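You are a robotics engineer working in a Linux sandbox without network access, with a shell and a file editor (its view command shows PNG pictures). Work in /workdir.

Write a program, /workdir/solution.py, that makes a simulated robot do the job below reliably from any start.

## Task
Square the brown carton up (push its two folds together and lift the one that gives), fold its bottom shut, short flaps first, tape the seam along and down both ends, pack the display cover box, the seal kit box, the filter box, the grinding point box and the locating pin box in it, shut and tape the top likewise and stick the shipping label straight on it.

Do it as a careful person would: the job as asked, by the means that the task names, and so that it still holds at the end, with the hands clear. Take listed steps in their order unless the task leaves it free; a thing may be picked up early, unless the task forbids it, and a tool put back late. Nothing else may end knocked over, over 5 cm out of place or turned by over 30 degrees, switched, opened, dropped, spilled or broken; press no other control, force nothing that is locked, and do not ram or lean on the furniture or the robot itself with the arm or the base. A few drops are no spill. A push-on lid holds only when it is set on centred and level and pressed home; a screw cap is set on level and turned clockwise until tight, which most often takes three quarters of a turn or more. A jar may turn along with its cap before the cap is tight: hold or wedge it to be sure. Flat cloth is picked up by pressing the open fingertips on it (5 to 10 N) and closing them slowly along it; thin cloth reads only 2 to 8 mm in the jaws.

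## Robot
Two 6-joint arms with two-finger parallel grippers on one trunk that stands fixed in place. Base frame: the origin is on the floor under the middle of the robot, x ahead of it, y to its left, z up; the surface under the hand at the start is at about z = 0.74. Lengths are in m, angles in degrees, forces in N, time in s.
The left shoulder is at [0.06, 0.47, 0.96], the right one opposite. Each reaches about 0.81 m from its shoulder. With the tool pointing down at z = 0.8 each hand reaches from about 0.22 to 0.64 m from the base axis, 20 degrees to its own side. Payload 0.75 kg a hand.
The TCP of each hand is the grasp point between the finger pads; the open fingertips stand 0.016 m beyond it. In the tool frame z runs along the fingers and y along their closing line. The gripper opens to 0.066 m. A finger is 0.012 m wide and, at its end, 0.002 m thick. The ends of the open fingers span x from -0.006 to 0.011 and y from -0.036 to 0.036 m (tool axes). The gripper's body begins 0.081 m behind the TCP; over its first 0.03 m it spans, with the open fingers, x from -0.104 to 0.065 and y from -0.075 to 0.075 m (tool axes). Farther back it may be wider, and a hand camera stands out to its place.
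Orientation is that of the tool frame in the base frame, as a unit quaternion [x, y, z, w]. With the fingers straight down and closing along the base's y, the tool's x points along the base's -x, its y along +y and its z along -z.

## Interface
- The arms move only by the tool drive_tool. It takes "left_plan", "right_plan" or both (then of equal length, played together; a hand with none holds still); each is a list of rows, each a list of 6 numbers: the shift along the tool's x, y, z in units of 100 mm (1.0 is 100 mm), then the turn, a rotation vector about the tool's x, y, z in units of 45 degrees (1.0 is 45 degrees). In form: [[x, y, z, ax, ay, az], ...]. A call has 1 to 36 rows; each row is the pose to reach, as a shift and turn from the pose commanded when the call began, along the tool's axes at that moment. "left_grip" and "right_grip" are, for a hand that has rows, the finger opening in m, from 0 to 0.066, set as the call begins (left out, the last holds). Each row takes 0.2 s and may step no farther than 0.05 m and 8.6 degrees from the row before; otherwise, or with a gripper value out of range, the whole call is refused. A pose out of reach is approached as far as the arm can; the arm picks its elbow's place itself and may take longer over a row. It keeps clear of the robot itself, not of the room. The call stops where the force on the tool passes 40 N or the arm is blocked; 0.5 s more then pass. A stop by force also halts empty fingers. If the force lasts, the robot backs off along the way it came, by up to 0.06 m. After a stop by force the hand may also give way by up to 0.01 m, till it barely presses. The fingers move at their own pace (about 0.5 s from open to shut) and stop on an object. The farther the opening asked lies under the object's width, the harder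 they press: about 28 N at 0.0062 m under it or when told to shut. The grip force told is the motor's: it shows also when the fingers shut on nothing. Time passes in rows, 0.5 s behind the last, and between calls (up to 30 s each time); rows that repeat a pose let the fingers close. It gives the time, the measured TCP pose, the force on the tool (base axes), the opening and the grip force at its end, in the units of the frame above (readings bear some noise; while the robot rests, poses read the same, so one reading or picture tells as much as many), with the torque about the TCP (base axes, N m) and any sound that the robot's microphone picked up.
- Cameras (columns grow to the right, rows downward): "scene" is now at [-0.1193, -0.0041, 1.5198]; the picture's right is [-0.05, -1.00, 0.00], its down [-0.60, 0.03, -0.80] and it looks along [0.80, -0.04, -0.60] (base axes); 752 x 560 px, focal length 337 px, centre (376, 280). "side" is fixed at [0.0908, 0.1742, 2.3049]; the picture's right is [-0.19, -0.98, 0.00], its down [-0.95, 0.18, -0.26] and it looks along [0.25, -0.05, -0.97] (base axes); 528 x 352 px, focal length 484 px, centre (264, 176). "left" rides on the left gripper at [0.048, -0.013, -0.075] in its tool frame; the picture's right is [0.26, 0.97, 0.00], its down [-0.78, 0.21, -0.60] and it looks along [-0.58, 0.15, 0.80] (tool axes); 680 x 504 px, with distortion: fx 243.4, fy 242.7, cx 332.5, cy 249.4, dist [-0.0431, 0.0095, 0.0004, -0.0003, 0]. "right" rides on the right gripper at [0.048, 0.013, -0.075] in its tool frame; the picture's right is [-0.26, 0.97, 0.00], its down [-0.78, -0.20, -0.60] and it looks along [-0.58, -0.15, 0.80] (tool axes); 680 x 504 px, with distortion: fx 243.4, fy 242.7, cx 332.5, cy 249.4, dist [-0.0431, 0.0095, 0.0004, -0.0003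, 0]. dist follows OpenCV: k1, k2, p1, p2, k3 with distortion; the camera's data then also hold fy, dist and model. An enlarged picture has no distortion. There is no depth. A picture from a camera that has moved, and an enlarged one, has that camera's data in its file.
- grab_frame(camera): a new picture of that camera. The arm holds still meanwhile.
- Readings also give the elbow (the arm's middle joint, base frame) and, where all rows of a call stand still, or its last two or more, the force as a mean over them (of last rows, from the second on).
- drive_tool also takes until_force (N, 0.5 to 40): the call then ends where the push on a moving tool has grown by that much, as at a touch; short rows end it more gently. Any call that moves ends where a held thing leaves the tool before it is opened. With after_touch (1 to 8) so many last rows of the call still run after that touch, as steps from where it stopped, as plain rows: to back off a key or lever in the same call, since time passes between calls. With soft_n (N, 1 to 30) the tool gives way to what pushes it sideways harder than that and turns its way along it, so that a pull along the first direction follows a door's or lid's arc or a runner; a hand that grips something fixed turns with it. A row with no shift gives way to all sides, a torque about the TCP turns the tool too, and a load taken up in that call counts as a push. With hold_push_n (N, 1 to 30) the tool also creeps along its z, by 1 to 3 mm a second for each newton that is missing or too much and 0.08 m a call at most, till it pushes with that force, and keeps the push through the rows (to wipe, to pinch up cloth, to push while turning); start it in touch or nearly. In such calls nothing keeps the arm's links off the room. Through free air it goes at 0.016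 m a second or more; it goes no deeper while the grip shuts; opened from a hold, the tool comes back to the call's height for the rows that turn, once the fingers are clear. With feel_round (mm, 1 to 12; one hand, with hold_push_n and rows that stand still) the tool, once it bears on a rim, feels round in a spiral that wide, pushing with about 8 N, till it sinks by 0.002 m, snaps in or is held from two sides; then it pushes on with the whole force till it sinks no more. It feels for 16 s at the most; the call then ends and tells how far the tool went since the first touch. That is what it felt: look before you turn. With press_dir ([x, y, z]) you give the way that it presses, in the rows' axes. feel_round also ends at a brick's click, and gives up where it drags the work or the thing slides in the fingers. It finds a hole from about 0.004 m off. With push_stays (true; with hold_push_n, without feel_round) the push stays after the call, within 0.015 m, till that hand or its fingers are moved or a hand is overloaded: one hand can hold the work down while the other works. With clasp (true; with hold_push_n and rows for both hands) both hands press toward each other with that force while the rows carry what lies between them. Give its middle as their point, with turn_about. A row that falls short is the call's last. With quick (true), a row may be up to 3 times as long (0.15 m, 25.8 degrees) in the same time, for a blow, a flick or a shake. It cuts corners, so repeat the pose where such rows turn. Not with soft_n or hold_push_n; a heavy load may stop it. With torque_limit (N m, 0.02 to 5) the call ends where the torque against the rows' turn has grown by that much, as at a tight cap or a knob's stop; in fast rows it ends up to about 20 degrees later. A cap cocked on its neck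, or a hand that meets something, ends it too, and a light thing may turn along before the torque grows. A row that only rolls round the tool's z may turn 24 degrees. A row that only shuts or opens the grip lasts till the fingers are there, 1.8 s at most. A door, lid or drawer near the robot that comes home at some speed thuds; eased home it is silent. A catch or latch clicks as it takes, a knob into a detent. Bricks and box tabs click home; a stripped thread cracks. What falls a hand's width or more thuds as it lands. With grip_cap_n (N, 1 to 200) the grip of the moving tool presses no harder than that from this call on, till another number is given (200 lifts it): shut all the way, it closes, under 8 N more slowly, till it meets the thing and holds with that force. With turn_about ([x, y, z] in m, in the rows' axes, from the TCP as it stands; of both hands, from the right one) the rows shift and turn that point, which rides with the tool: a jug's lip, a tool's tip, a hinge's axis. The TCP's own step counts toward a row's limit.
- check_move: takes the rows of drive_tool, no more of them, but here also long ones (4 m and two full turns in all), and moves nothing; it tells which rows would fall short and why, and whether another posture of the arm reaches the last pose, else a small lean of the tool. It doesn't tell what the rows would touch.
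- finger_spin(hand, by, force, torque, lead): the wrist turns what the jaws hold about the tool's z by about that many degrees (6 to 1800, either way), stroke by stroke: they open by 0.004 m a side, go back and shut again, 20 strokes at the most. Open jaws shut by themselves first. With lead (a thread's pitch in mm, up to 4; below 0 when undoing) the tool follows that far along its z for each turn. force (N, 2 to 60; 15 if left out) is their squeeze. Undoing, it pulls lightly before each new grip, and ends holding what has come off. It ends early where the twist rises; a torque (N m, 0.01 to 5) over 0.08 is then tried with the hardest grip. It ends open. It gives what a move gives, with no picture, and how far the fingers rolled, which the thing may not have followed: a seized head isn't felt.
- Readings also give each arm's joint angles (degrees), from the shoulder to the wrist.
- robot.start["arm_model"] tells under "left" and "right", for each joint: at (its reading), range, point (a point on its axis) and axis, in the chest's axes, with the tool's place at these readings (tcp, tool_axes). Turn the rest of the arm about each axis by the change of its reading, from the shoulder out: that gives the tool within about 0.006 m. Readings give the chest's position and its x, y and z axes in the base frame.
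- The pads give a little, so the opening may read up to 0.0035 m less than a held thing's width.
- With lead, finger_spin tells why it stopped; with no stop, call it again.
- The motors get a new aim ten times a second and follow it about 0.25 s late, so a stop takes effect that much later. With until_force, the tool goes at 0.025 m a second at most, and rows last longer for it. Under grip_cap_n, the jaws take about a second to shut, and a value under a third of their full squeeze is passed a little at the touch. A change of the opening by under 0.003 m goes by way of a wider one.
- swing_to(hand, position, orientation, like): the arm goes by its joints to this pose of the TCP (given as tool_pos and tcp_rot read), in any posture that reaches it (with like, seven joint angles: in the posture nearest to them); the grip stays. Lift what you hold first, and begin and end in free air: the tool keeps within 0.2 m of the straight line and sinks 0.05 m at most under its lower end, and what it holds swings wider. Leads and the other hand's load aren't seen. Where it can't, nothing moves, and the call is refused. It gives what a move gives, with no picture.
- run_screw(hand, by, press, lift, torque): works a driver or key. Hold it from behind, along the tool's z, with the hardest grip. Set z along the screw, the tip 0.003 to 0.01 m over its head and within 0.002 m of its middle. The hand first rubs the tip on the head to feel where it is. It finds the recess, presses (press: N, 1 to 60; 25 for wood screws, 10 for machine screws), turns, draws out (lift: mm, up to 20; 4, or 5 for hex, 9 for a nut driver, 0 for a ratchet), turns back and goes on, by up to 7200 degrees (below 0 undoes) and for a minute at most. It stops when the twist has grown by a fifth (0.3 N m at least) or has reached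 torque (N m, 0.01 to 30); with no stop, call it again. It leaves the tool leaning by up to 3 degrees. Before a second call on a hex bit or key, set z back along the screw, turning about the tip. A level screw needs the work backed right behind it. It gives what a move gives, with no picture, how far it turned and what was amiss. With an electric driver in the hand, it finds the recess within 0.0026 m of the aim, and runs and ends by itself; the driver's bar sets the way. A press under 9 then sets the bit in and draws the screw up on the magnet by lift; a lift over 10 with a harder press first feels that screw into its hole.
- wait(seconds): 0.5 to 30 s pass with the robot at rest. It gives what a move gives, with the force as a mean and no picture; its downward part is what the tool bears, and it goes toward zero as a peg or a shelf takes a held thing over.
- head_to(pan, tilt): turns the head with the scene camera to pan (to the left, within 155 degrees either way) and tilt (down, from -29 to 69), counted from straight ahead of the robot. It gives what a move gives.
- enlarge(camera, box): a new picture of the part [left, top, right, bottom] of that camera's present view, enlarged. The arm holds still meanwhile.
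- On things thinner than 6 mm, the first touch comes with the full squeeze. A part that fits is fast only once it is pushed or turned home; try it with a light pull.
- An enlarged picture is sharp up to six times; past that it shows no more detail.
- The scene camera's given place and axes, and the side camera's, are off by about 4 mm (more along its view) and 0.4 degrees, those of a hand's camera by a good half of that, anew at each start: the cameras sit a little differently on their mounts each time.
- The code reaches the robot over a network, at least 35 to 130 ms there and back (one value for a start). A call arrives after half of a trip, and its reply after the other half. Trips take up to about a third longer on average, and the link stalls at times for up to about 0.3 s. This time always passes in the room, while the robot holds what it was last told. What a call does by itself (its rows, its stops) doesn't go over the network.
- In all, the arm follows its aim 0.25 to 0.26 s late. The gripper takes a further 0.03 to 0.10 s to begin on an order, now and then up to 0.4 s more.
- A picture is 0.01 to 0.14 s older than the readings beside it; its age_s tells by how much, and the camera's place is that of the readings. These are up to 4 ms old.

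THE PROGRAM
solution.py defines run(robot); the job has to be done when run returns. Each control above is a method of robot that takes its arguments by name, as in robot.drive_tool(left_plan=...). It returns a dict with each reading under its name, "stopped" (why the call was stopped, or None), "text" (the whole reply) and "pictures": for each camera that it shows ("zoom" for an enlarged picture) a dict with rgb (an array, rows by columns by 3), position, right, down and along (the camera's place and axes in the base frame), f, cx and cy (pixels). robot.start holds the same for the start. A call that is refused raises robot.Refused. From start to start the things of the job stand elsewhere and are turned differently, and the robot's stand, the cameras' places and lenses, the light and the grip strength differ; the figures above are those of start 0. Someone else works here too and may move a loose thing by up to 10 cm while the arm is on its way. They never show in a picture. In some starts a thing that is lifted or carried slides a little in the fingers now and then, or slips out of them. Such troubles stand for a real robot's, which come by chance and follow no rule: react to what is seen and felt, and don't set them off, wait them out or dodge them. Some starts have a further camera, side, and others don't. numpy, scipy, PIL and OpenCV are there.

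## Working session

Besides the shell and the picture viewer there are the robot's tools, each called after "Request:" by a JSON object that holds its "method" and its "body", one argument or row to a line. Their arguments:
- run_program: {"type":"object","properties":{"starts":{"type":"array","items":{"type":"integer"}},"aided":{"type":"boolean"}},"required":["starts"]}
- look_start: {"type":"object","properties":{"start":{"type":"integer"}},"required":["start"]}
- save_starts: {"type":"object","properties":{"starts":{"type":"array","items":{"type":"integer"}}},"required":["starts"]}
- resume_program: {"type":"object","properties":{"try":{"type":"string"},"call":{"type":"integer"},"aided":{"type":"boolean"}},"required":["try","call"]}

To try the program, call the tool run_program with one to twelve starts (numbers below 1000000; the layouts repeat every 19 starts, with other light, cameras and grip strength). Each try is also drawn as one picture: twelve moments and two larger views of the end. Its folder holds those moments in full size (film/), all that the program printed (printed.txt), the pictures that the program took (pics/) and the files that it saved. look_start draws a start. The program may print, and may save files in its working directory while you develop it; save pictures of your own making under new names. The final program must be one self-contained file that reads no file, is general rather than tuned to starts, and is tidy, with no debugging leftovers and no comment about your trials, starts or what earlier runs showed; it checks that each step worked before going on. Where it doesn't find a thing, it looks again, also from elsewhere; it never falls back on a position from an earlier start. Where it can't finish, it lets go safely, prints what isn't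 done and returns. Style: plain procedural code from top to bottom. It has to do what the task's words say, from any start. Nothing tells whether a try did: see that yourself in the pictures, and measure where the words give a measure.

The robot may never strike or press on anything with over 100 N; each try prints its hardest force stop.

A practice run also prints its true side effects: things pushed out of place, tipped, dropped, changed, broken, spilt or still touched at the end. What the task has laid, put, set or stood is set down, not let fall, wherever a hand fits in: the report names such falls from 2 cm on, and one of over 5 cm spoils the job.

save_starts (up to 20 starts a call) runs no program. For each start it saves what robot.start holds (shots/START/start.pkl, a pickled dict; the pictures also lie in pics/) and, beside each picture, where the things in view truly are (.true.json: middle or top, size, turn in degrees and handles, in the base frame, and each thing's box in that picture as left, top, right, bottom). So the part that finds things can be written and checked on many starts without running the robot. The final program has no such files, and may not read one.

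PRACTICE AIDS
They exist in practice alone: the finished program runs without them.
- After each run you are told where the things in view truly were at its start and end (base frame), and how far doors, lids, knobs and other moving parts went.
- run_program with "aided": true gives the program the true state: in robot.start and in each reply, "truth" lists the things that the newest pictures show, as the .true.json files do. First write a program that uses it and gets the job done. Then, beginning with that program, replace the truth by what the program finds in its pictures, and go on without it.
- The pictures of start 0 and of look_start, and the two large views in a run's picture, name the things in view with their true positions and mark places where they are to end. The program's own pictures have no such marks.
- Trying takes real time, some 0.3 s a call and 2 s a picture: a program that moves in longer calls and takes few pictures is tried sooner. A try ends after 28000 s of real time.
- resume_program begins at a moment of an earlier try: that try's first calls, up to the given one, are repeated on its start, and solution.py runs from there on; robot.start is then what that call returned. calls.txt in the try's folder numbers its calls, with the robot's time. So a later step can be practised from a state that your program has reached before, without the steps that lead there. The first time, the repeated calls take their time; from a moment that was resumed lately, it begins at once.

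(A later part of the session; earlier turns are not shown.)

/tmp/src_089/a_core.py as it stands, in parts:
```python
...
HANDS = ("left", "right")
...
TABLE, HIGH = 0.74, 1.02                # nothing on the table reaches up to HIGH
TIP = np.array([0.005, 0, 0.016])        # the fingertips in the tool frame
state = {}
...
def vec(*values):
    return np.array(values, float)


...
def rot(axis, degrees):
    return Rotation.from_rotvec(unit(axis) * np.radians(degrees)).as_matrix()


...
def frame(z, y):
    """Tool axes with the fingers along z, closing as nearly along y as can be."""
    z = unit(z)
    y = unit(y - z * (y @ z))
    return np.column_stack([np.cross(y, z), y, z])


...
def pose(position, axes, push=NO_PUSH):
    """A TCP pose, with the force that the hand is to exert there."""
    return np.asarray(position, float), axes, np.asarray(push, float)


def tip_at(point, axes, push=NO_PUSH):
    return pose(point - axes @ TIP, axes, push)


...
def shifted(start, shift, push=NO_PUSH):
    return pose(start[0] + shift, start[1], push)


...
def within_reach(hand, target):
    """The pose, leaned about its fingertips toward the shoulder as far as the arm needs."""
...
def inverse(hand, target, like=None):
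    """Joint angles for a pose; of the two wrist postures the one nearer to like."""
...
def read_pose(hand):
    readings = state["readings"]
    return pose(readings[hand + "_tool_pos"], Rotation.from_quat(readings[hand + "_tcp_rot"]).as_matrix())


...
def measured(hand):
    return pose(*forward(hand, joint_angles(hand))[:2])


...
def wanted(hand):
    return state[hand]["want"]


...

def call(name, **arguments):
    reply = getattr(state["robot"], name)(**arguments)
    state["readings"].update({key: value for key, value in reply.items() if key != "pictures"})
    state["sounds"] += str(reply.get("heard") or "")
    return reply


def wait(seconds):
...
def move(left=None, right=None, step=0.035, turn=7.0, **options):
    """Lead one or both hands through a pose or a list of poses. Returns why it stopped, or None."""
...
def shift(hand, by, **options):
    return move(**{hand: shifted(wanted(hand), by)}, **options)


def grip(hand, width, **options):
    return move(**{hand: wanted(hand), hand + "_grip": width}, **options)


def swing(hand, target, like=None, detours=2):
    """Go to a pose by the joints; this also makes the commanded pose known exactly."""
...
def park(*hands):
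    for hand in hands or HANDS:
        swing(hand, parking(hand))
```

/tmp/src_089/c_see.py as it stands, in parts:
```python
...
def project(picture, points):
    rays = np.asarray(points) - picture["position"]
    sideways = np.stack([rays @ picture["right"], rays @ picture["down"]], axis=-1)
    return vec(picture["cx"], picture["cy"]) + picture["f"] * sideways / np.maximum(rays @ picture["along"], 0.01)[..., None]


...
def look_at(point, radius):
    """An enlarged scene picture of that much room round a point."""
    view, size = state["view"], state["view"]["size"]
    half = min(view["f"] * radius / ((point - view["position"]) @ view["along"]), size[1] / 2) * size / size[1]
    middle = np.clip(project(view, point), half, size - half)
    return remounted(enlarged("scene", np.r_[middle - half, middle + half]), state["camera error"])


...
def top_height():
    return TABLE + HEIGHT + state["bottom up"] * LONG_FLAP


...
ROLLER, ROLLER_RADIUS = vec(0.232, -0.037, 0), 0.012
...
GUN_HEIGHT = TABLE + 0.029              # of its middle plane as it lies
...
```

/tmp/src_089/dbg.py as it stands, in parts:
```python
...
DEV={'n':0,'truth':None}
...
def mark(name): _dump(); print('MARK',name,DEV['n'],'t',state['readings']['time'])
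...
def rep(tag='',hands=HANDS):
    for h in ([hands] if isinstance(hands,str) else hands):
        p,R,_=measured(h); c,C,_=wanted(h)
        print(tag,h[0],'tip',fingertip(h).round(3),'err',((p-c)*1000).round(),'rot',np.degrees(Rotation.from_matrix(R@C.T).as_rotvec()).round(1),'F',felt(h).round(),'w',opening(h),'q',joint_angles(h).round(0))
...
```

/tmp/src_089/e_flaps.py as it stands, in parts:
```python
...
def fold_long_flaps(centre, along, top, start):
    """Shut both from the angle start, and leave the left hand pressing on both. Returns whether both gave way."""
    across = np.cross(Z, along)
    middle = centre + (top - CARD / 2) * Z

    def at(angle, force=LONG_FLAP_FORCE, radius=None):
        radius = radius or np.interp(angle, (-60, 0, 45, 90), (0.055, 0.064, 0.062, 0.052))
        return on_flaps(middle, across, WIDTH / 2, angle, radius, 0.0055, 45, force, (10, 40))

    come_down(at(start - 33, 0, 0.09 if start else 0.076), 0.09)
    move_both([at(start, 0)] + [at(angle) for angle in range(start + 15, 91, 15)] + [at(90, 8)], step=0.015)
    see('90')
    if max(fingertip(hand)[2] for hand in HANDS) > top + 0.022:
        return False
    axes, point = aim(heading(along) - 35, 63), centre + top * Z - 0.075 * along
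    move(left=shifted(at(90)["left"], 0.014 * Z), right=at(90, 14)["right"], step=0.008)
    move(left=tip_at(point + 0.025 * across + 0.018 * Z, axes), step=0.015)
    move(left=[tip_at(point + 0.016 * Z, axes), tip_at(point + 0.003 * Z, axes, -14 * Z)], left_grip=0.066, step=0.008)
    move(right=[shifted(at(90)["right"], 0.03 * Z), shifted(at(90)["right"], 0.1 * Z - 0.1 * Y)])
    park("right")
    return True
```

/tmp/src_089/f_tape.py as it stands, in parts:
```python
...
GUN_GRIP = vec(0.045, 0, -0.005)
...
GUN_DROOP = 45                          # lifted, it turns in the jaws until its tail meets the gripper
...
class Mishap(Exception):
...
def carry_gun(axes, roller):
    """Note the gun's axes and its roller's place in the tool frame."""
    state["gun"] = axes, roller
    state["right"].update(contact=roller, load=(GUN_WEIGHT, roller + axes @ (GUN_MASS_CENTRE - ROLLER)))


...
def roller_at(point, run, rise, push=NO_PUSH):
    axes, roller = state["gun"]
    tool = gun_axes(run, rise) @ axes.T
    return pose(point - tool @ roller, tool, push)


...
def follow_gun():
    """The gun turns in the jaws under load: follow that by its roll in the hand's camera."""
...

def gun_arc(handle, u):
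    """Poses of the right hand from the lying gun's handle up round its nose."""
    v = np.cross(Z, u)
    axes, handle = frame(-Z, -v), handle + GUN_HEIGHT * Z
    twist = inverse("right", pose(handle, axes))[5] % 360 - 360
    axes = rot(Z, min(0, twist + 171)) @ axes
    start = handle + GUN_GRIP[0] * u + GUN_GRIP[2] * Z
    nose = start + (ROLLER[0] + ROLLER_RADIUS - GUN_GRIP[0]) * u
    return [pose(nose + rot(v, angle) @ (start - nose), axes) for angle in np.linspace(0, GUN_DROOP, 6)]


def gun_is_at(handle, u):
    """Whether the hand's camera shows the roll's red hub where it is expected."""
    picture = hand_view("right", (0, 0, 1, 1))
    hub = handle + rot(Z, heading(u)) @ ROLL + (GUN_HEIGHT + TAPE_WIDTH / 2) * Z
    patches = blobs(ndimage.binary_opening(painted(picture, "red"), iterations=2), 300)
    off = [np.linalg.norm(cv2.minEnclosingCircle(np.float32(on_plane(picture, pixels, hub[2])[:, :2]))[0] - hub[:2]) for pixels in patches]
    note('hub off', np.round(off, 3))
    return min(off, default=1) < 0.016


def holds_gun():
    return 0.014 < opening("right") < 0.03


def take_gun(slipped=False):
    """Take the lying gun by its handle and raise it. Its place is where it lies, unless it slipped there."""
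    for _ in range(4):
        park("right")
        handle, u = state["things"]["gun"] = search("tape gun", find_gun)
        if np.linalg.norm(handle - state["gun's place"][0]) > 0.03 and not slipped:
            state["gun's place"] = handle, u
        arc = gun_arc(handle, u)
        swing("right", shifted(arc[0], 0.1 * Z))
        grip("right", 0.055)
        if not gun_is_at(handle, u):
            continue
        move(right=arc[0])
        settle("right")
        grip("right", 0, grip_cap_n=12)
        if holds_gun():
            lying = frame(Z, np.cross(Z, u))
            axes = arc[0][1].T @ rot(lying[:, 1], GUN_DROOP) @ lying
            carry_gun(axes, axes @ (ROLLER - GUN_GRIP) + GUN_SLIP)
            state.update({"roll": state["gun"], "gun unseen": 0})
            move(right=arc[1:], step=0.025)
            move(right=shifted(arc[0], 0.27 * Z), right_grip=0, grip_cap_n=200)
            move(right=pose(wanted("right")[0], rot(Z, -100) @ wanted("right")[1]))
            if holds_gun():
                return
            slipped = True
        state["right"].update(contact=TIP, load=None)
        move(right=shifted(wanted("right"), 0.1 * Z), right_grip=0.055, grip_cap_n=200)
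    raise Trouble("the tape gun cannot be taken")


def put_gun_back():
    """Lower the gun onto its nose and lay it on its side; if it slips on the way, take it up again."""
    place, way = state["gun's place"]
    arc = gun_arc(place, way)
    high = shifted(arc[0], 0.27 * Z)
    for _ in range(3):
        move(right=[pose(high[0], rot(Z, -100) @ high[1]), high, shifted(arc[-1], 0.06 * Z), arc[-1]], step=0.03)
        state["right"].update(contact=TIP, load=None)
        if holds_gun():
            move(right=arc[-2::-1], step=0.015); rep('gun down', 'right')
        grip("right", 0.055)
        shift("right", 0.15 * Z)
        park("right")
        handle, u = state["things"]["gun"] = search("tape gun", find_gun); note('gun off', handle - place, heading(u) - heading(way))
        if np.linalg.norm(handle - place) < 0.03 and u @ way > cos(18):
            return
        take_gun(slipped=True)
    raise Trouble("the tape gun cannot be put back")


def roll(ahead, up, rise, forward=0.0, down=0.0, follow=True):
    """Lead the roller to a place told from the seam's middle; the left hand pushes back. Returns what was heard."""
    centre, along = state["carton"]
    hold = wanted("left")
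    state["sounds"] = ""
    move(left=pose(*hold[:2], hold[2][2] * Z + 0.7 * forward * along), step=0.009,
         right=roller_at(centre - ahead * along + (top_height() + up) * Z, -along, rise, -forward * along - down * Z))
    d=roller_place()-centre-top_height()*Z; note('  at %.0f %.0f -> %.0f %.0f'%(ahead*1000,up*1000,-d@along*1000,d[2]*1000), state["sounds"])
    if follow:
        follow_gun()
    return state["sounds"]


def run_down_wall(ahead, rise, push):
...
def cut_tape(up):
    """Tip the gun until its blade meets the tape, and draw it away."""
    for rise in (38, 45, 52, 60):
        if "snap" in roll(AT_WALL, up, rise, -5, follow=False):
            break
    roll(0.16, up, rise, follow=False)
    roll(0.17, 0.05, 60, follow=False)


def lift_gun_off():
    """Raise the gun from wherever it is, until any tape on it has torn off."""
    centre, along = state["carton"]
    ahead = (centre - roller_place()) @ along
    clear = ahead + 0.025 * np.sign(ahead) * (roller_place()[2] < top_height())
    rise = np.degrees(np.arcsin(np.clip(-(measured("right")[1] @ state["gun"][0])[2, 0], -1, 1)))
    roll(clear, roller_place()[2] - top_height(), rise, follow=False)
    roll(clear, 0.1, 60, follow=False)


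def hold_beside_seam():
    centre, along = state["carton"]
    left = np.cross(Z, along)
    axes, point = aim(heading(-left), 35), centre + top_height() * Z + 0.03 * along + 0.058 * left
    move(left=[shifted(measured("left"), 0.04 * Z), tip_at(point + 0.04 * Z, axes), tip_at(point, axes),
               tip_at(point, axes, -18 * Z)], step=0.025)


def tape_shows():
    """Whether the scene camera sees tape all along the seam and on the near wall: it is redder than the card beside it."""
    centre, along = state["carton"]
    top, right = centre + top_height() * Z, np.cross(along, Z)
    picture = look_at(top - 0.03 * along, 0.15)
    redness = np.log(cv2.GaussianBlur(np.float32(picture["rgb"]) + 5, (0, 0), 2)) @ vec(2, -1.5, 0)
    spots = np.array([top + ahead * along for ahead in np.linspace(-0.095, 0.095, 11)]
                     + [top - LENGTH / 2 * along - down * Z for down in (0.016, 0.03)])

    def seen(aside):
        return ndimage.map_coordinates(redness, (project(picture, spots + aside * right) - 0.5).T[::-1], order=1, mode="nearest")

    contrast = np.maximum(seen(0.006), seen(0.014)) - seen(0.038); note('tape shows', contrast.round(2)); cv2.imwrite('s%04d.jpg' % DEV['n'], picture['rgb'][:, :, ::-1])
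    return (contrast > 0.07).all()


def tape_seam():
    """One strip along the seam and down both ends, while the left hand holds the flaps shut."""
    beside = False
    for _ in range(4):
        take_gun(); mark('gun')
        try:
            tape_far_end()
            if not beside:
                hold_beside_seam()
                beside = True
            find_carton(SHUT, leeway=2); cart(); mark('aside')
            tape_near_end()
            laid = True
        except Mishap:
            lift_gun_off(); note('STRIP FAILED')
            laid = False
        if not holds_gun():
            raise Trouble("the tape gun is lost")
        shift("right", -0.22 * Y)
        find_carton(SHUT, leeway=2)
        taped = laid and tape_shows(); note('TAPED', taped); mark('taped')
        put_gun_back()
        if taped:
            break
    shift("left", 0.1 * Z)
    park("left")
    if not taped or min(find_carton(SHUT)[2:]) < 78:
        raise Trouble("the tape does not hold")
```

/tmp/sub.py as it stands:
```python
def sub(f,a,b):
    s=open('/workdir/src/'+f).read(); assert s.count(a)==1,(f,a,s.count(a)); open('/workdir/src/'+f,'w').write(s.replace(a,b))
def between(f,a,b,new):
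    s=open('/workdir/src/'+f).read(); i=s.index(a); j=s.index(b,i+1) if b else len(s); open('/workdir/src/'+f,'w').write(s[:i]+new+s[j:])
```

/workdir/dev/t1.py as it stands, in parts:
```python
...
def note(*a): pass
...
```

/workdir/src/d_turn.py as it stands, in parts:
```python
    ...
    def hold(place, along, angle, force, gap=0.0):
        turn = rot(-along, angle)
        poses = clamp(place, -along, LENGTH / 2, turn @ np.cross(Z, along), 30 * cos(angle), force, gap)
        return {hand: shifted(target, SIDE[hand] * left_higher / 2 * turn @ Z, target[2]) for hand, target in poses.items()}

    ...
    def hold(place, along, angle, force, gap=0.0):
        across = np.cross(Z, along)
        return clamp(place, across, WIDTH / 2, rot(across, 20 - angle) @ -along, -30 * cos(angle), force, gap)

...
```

```bash
cd /workdir; grep -n "until_force" src/*.py; cat > /tmp/ed.py <<'E'
exec(open('/tmp/sub.py').read())
sub('a_core.py','''def call(name, **arguments):
    reply = getattr(state["robot"], name)(**arguments)
''','''def call(name, **arguments):
    """Use a control of the robot. A stop also takes the push off a resting hand; its next move puts that back."""
    resting = {hand: read_pose(hand) for hand in HANDS if hand + "_plan" not in arguments and arguments.get("hand") != hand}
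    reply = getattr(state["robot"], name)(**arguments)
    for hand in resting if reply.get("stopped") else ():
        state[hand]["command"] = resting[hand]
''')
between('f_tape.py','def gun_arc(handle, u):','def gun_is_at(','''def gun_arc(handle, u):
    """Poses of the right hand from the lying gun's handle up round its nose; and two high above it, the second turned aside."""
    v = np.cross(Z, u)
    axes, handle = frame(-Z, -v), handle + GUN_HEIGHT * Z
    twist = inverse("right", pose(handle, axes))[5] % 360 - 360
    axes = rot(Z, min(0, twist + 171)) @ axes
    start = handle + GUN_GRIP[0] * u + GUN_GRIP[2] * Z
    nose = start + (ROLLER[0] + ROLLER_RADIUS - GUN_GRIP[0]) * u
    arc = [within_reach("right", pose(nose + rot(v, angle) @ (start - nose), axes)) for angle in np.linspace(0, GUN_DROOP, 6)]
    high = vec(min(start[0], 0.48), start[1], start[2] + 0.27)
    return arc, pose(high, axes), pose(high, rot(Z, -100) @ axes)


def lead_gun(poses, step):
    """Go through poses, and on after a stop: the handle settling in the jaws can cause one."""
    for _ in range(3):
        if not move(right=poses, step=step) or not holds_gun():
            return
        poses = poses[np.argmin([np.linalg.norm(each[0] - wanted("right")[0]) for each in poses]):]


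def bring_gun(target):
    """Go through free air; the swing at the end makes up for any stop on the way."""
    move(right=target, step=0.03)
    swing("right", target)


''')
sub('f_tape.py','''        arc = gun_arc(handle, u)
        swing("right", shifted(arc[0], 0.1 * Z))
''','''        arc, high, aside = gun_arc(handle, u)
        swing("right", within_reach("right", shifted(arc[0], 0.1 * Z)))
''')
sub('f_tape.py','axes = arc[0][1].T @ rot(lying','axes = high[1].T @ rot(lying')
sub('f_tape.py','''            move(right=arc[1:], step=0.025)
            move(right=shifted(arc[0], 0.27 * Z), right_grip=0, grip_cap_n=200)
            move(right=pose(wanted("right")[0], rot(Z, -100) @ wanted("right")[1]))
''','''            lead_gun(arc[1:], 0.025)
            if move(right=high, right_grip=0, grip_cap_n=200):
                swing("right", high)
            bring_gun(aside)
''')
between('f_tape.py','    arc = gun_arc(place, way)','        shift("right", 0.15 * Z)','''    arc, high, aside = gun_arc(place, way)
    for _ in range(4):
        bring_gun(aside)
        bring_gun(high)
        lead_gun([within_reach("right", shifted(arc[-1], 0.06 * Z)), arc[-1]], 0.03)
        state["right"].update(contact=TIP, load=None)
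        if holds_gun():
            lead_gun(arc[-2::-1], 0.015); rep('gun down', 'right')
        if holds_gun() and measured("right")[0][2] > arc[0][0][2] + 0.02:
            carry_gun(*state["gun"])
            bring_gun(high)
            continue
        grip("right", 0.055)
''')
sub('f_tape.py','''        shift("right", 0.15 * Z)
        park("right")''','''        move(right=within_reach("right", shifted(wanted("right"), 0.15 * Z)))
        park("right")''')
sub('f_tape.py','''    hold = wanted("left")
    state["sounds"] = ""
    move(left=pose(*hold[:2], hold[2][2] * Z + 0.7 * forward * along), step=0.009,
         right=roller_at(centre - ahead * along + (top_height() + up) * Z, -along, rise, -forward * along - down * Z))
''','''    state["sounds"] = ""
    stopped = move(left=shifted(state["hold"], 0, state["hold"][2] + 0.7 * forward * along), step=0.009,
                   right=roller_at(centre - ahead * along + (top_height() + up) * Z, -along, rise, -forward * along - down * Z))
''')
sub('f_tape.py','''    if follow:
        follow_gun()
    return''','''    if follow:
        if stopped and stopped != "out of reach":
            raise Mishap
        follow_gun()
    return''')
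sub('f_tape.py','roll(0.17, 0.05, 60, follow=False)','roll(0.17, 1 - top_height(), 60, follow=False)')
sub('f_tape.py','roll(clear, 0.1, 60, follow=False)','roll(clear, HIGH - top_height(), 60, follow=False)')
sub('f_tape.py','''    move(left=[shifted(measured("left"), 0.04 * Z), tip_at(point + 0.04 * Z, axes), tip_at(point, axes),
               tip_at(point, axes, -18 * Z)], step=0.025)
''','''    state["hold"] = tip_at(point, axes, -18 * Z)
    move(left=[shifted(measured("left"), 0.04 * Z), tip_at(point + 0.04 * Z, axes), tip_at(point, axes), state["hold"]], step=0.025)
''')
sub('e_flaps.py','''    move(left=[tip_at(point + 0.016 * Z, axes), tip_at(point + 0.003 * Z, axes, -14 * Z)], left_grip=0.066, step=0.008)
''','''    state["hold"] = tip_at(point + 0.003 * Z, axes, -14 * Z)
    move(left=[tip_at(point + 0.016 * Z, axes), state["hold"]], left_grip=0.066, step=0.008)
''')
sub('f_tape.py','''        take_gun(); mark('gun')
''','''        take_gun(); mark('gun')
        move(left=state["hold"], step=0.009)
''')
between('f_tape.py','def tape_shows():','    spots = np.array','''def tape_shows():
    """Whether the scene camera sees tape all along the seam and on the near wall: redder than the card beside it, or glaring."""
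    centre, along = state["carton"]
    top, right = centre + top_height() * Z, np.cross(along, Z)
    picture = look_at(top - 0.03 * along, 0.15)
    light = np.log(cv2.GaussianBlur(np.float32(picture["rgb"]) + 5, (0, 0), 2))
''')
between('f_tape.py','    def seen(aside):','def tape_seam','''    def seen(aside):
        pixels = np.float32(project(picture, spots + aside * right) - 0.5)[None]
        return cv2.remap(light, pixels, None, cv2.INTER_LINEAR, borderMode=cv2.BORDER_REPLICATE)[0] @ np.array([(2, -1.5, 0), (1, 0, 0)]).T

    contrast = (np.maximum(seen(0.006), seen(0.014)) - seen(0.038)).max(axis=1); note('tape shows', contrast.round(2)); cv2.imwrite('s%04d.jpg' % DEV['n'], picture['rgb'][:, :, ::-1])
    return (contrast > 0.06).all()


''')
E
python3 /tmp/ed.py; ./mk.sh; cat dev/t1.py | head -40; grep -n "^def gun_arc" -A3 src/f_tape.py; grep -n "def put_gun_back" -A28 src/f_tape.py
```

```text
0
import sys,time,glob; sys.path.insert(0,'/workdir/dev')
from util import load
exec(''.join(open(f).read() for f in sorted(glob.glob('/workdir/src/[a-z]_*.py'))))
np.set_printoptions(precision=4,suppress=True,linewidth=200)
from PIL import Image
def draw(pic,shape,p,col=(0,255,255),im=None):
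    im=pic['rgb'].copy() if im is None else im
    e,q=shape(np.array([p],float)); P=spread_along(e[0],20); v=in_sight(pic['position'],P,q[0])
    for u in project(pic,P[v]): cv2.circle(im,(int(u[0]-0.5),int(u[1]-0.5)),0,col,-1)
    return im
def mont(ims,cols=3,s=0.8,out='/tmp/a.png'):
    ims=[cv2.resize(i,None,fx=s,fy=s,interpolation=cv2.INTER_AREA) for i in ims]; h=max(i.shape[0] for i in ims); w=max(i.shape[1] for i in ims)
    M=np.zeros((h*(-(-len(ims)//cols)),w*cols,3),np.uint8)
    for k,i in enumerate(ims): M[k//cols*h:k//cols*h+i.shape[0],k%cols*w:k%cols*w+i.shape[1]]=i
    Image.fromarray(M).save(out)
def L(run,n): return load(glob.glob('/workdir/runs/%03d_*/pics/%03d_*.png'%(run,n))[0])
import json
def truth(path):
    return {x['name']:x for x in json.load(open(path))['things']}
def shot(i):
    T={}
    for c in ('side','left','right','scene'):
        for f in glob.glob(f'/workdir/shots/{i}/pics/000_{c}.true.json'): T.update(truth(f))
    return load(f'/workdir/shots/{i}/pics/000_scene.png'),T
import pickle
def data(d):
    out={}
    with open(d+'/data.pkl','rb') as f:
        while True:
            try: tag,pic,rd,tr=pickle.load(f)
            except EOFError: return out
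            out[tag]=(pic,rd,{t['name']:t for t in tr or []})
def crop_look(pic,point,radius):
    "offline stand-in for look_at: enlarge part of a saved picture"
    size=vec(752,560); half=min(pic['f']*radius/((point-pic['position'])@pic['along']),280)*size/size[1]; mid=np.clip(project(pic,point),half,size-half); k=280/half[1]; o=mid-half
    M=np.array([[k,0,-(o[0]-0.5)*k-0.5],[0,k,-(o[1]-0.5)*k-0.5]])
    return dict(pic,rgb=cv2.warpAffine(pic['rgb'],M,(752,560),flags=cv2.INTER_CUBIC),f=pic['f']*k,cx=(pic['cx']-o[0])*k,cy=(pic['cy']-o[1])*k)
SKS=[]
def note(*a): pass
def sketch(pic,shape,p): SKS.append(draw(pic,shape,p))
84:def gun_arc(handle, u):
85-    """Poses of the right hand from the lying gun's handle up round its nose; and two high above it, the second turned aside."""
86-    v = np.cross(Z, u)
87-    axes, handle = frame(-Z, -v), handle + GUN_HEIGHT * Z
157:def put_gun_back():
158-    """Lower the gun onto its nose and lay it on its side; if it slips on the way, take it up again."""
159-    place, way = state["gun's place"]
160-    arc, high, aside = gun_arc(place, way)
161-    for _ in range(4):
162-        bring_gun(aside)
163-        bring_gun(high)
164-        lead_gun([within_reach("right", shifted(arc[-1], 0.06 * Z)), arc[-1]], 0.03)
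165-        state["right"].update(contact=TIP, load=None)
166-        if holds_gun():
167-            lead_gun(arc[-2::-1], 0.015); rep('gun down', 'right')
168-        if holds_gun() and measured("right")[0][2] > arc[0][0][2] + 0.02:
169-            carry_gun(*state["gun"])
170-            bring_gun(high)
171-            continue
172-        grip("right", 0.055)
173-        move(right=within_reach("right", shifted(wanted("right"), 0.15 * Z)))
174-        park("right")
175-        handle, u = state["things"]["gun"] = search("tape gun", find_gun); note('gun off', handle - place, heading(u) - heading(way))
176-        if np.linalg.norm(handle - place) < 0.03 and u @ way > cos(18):
177-            return
178-        take_gun(slipped=True)
179-    raise Trouble("the tape gun cannot be put back")
180-
181-
182-def roll(ahead, up, rise, forward=0.0, down=0.0, follow=True):
183-    """Lead the roller to a place told from the seam's middle; the left hand pushes back. Returns what was heard."""
184-    centre, along = state["carton"]
185-    state["sounds"] = ""
```

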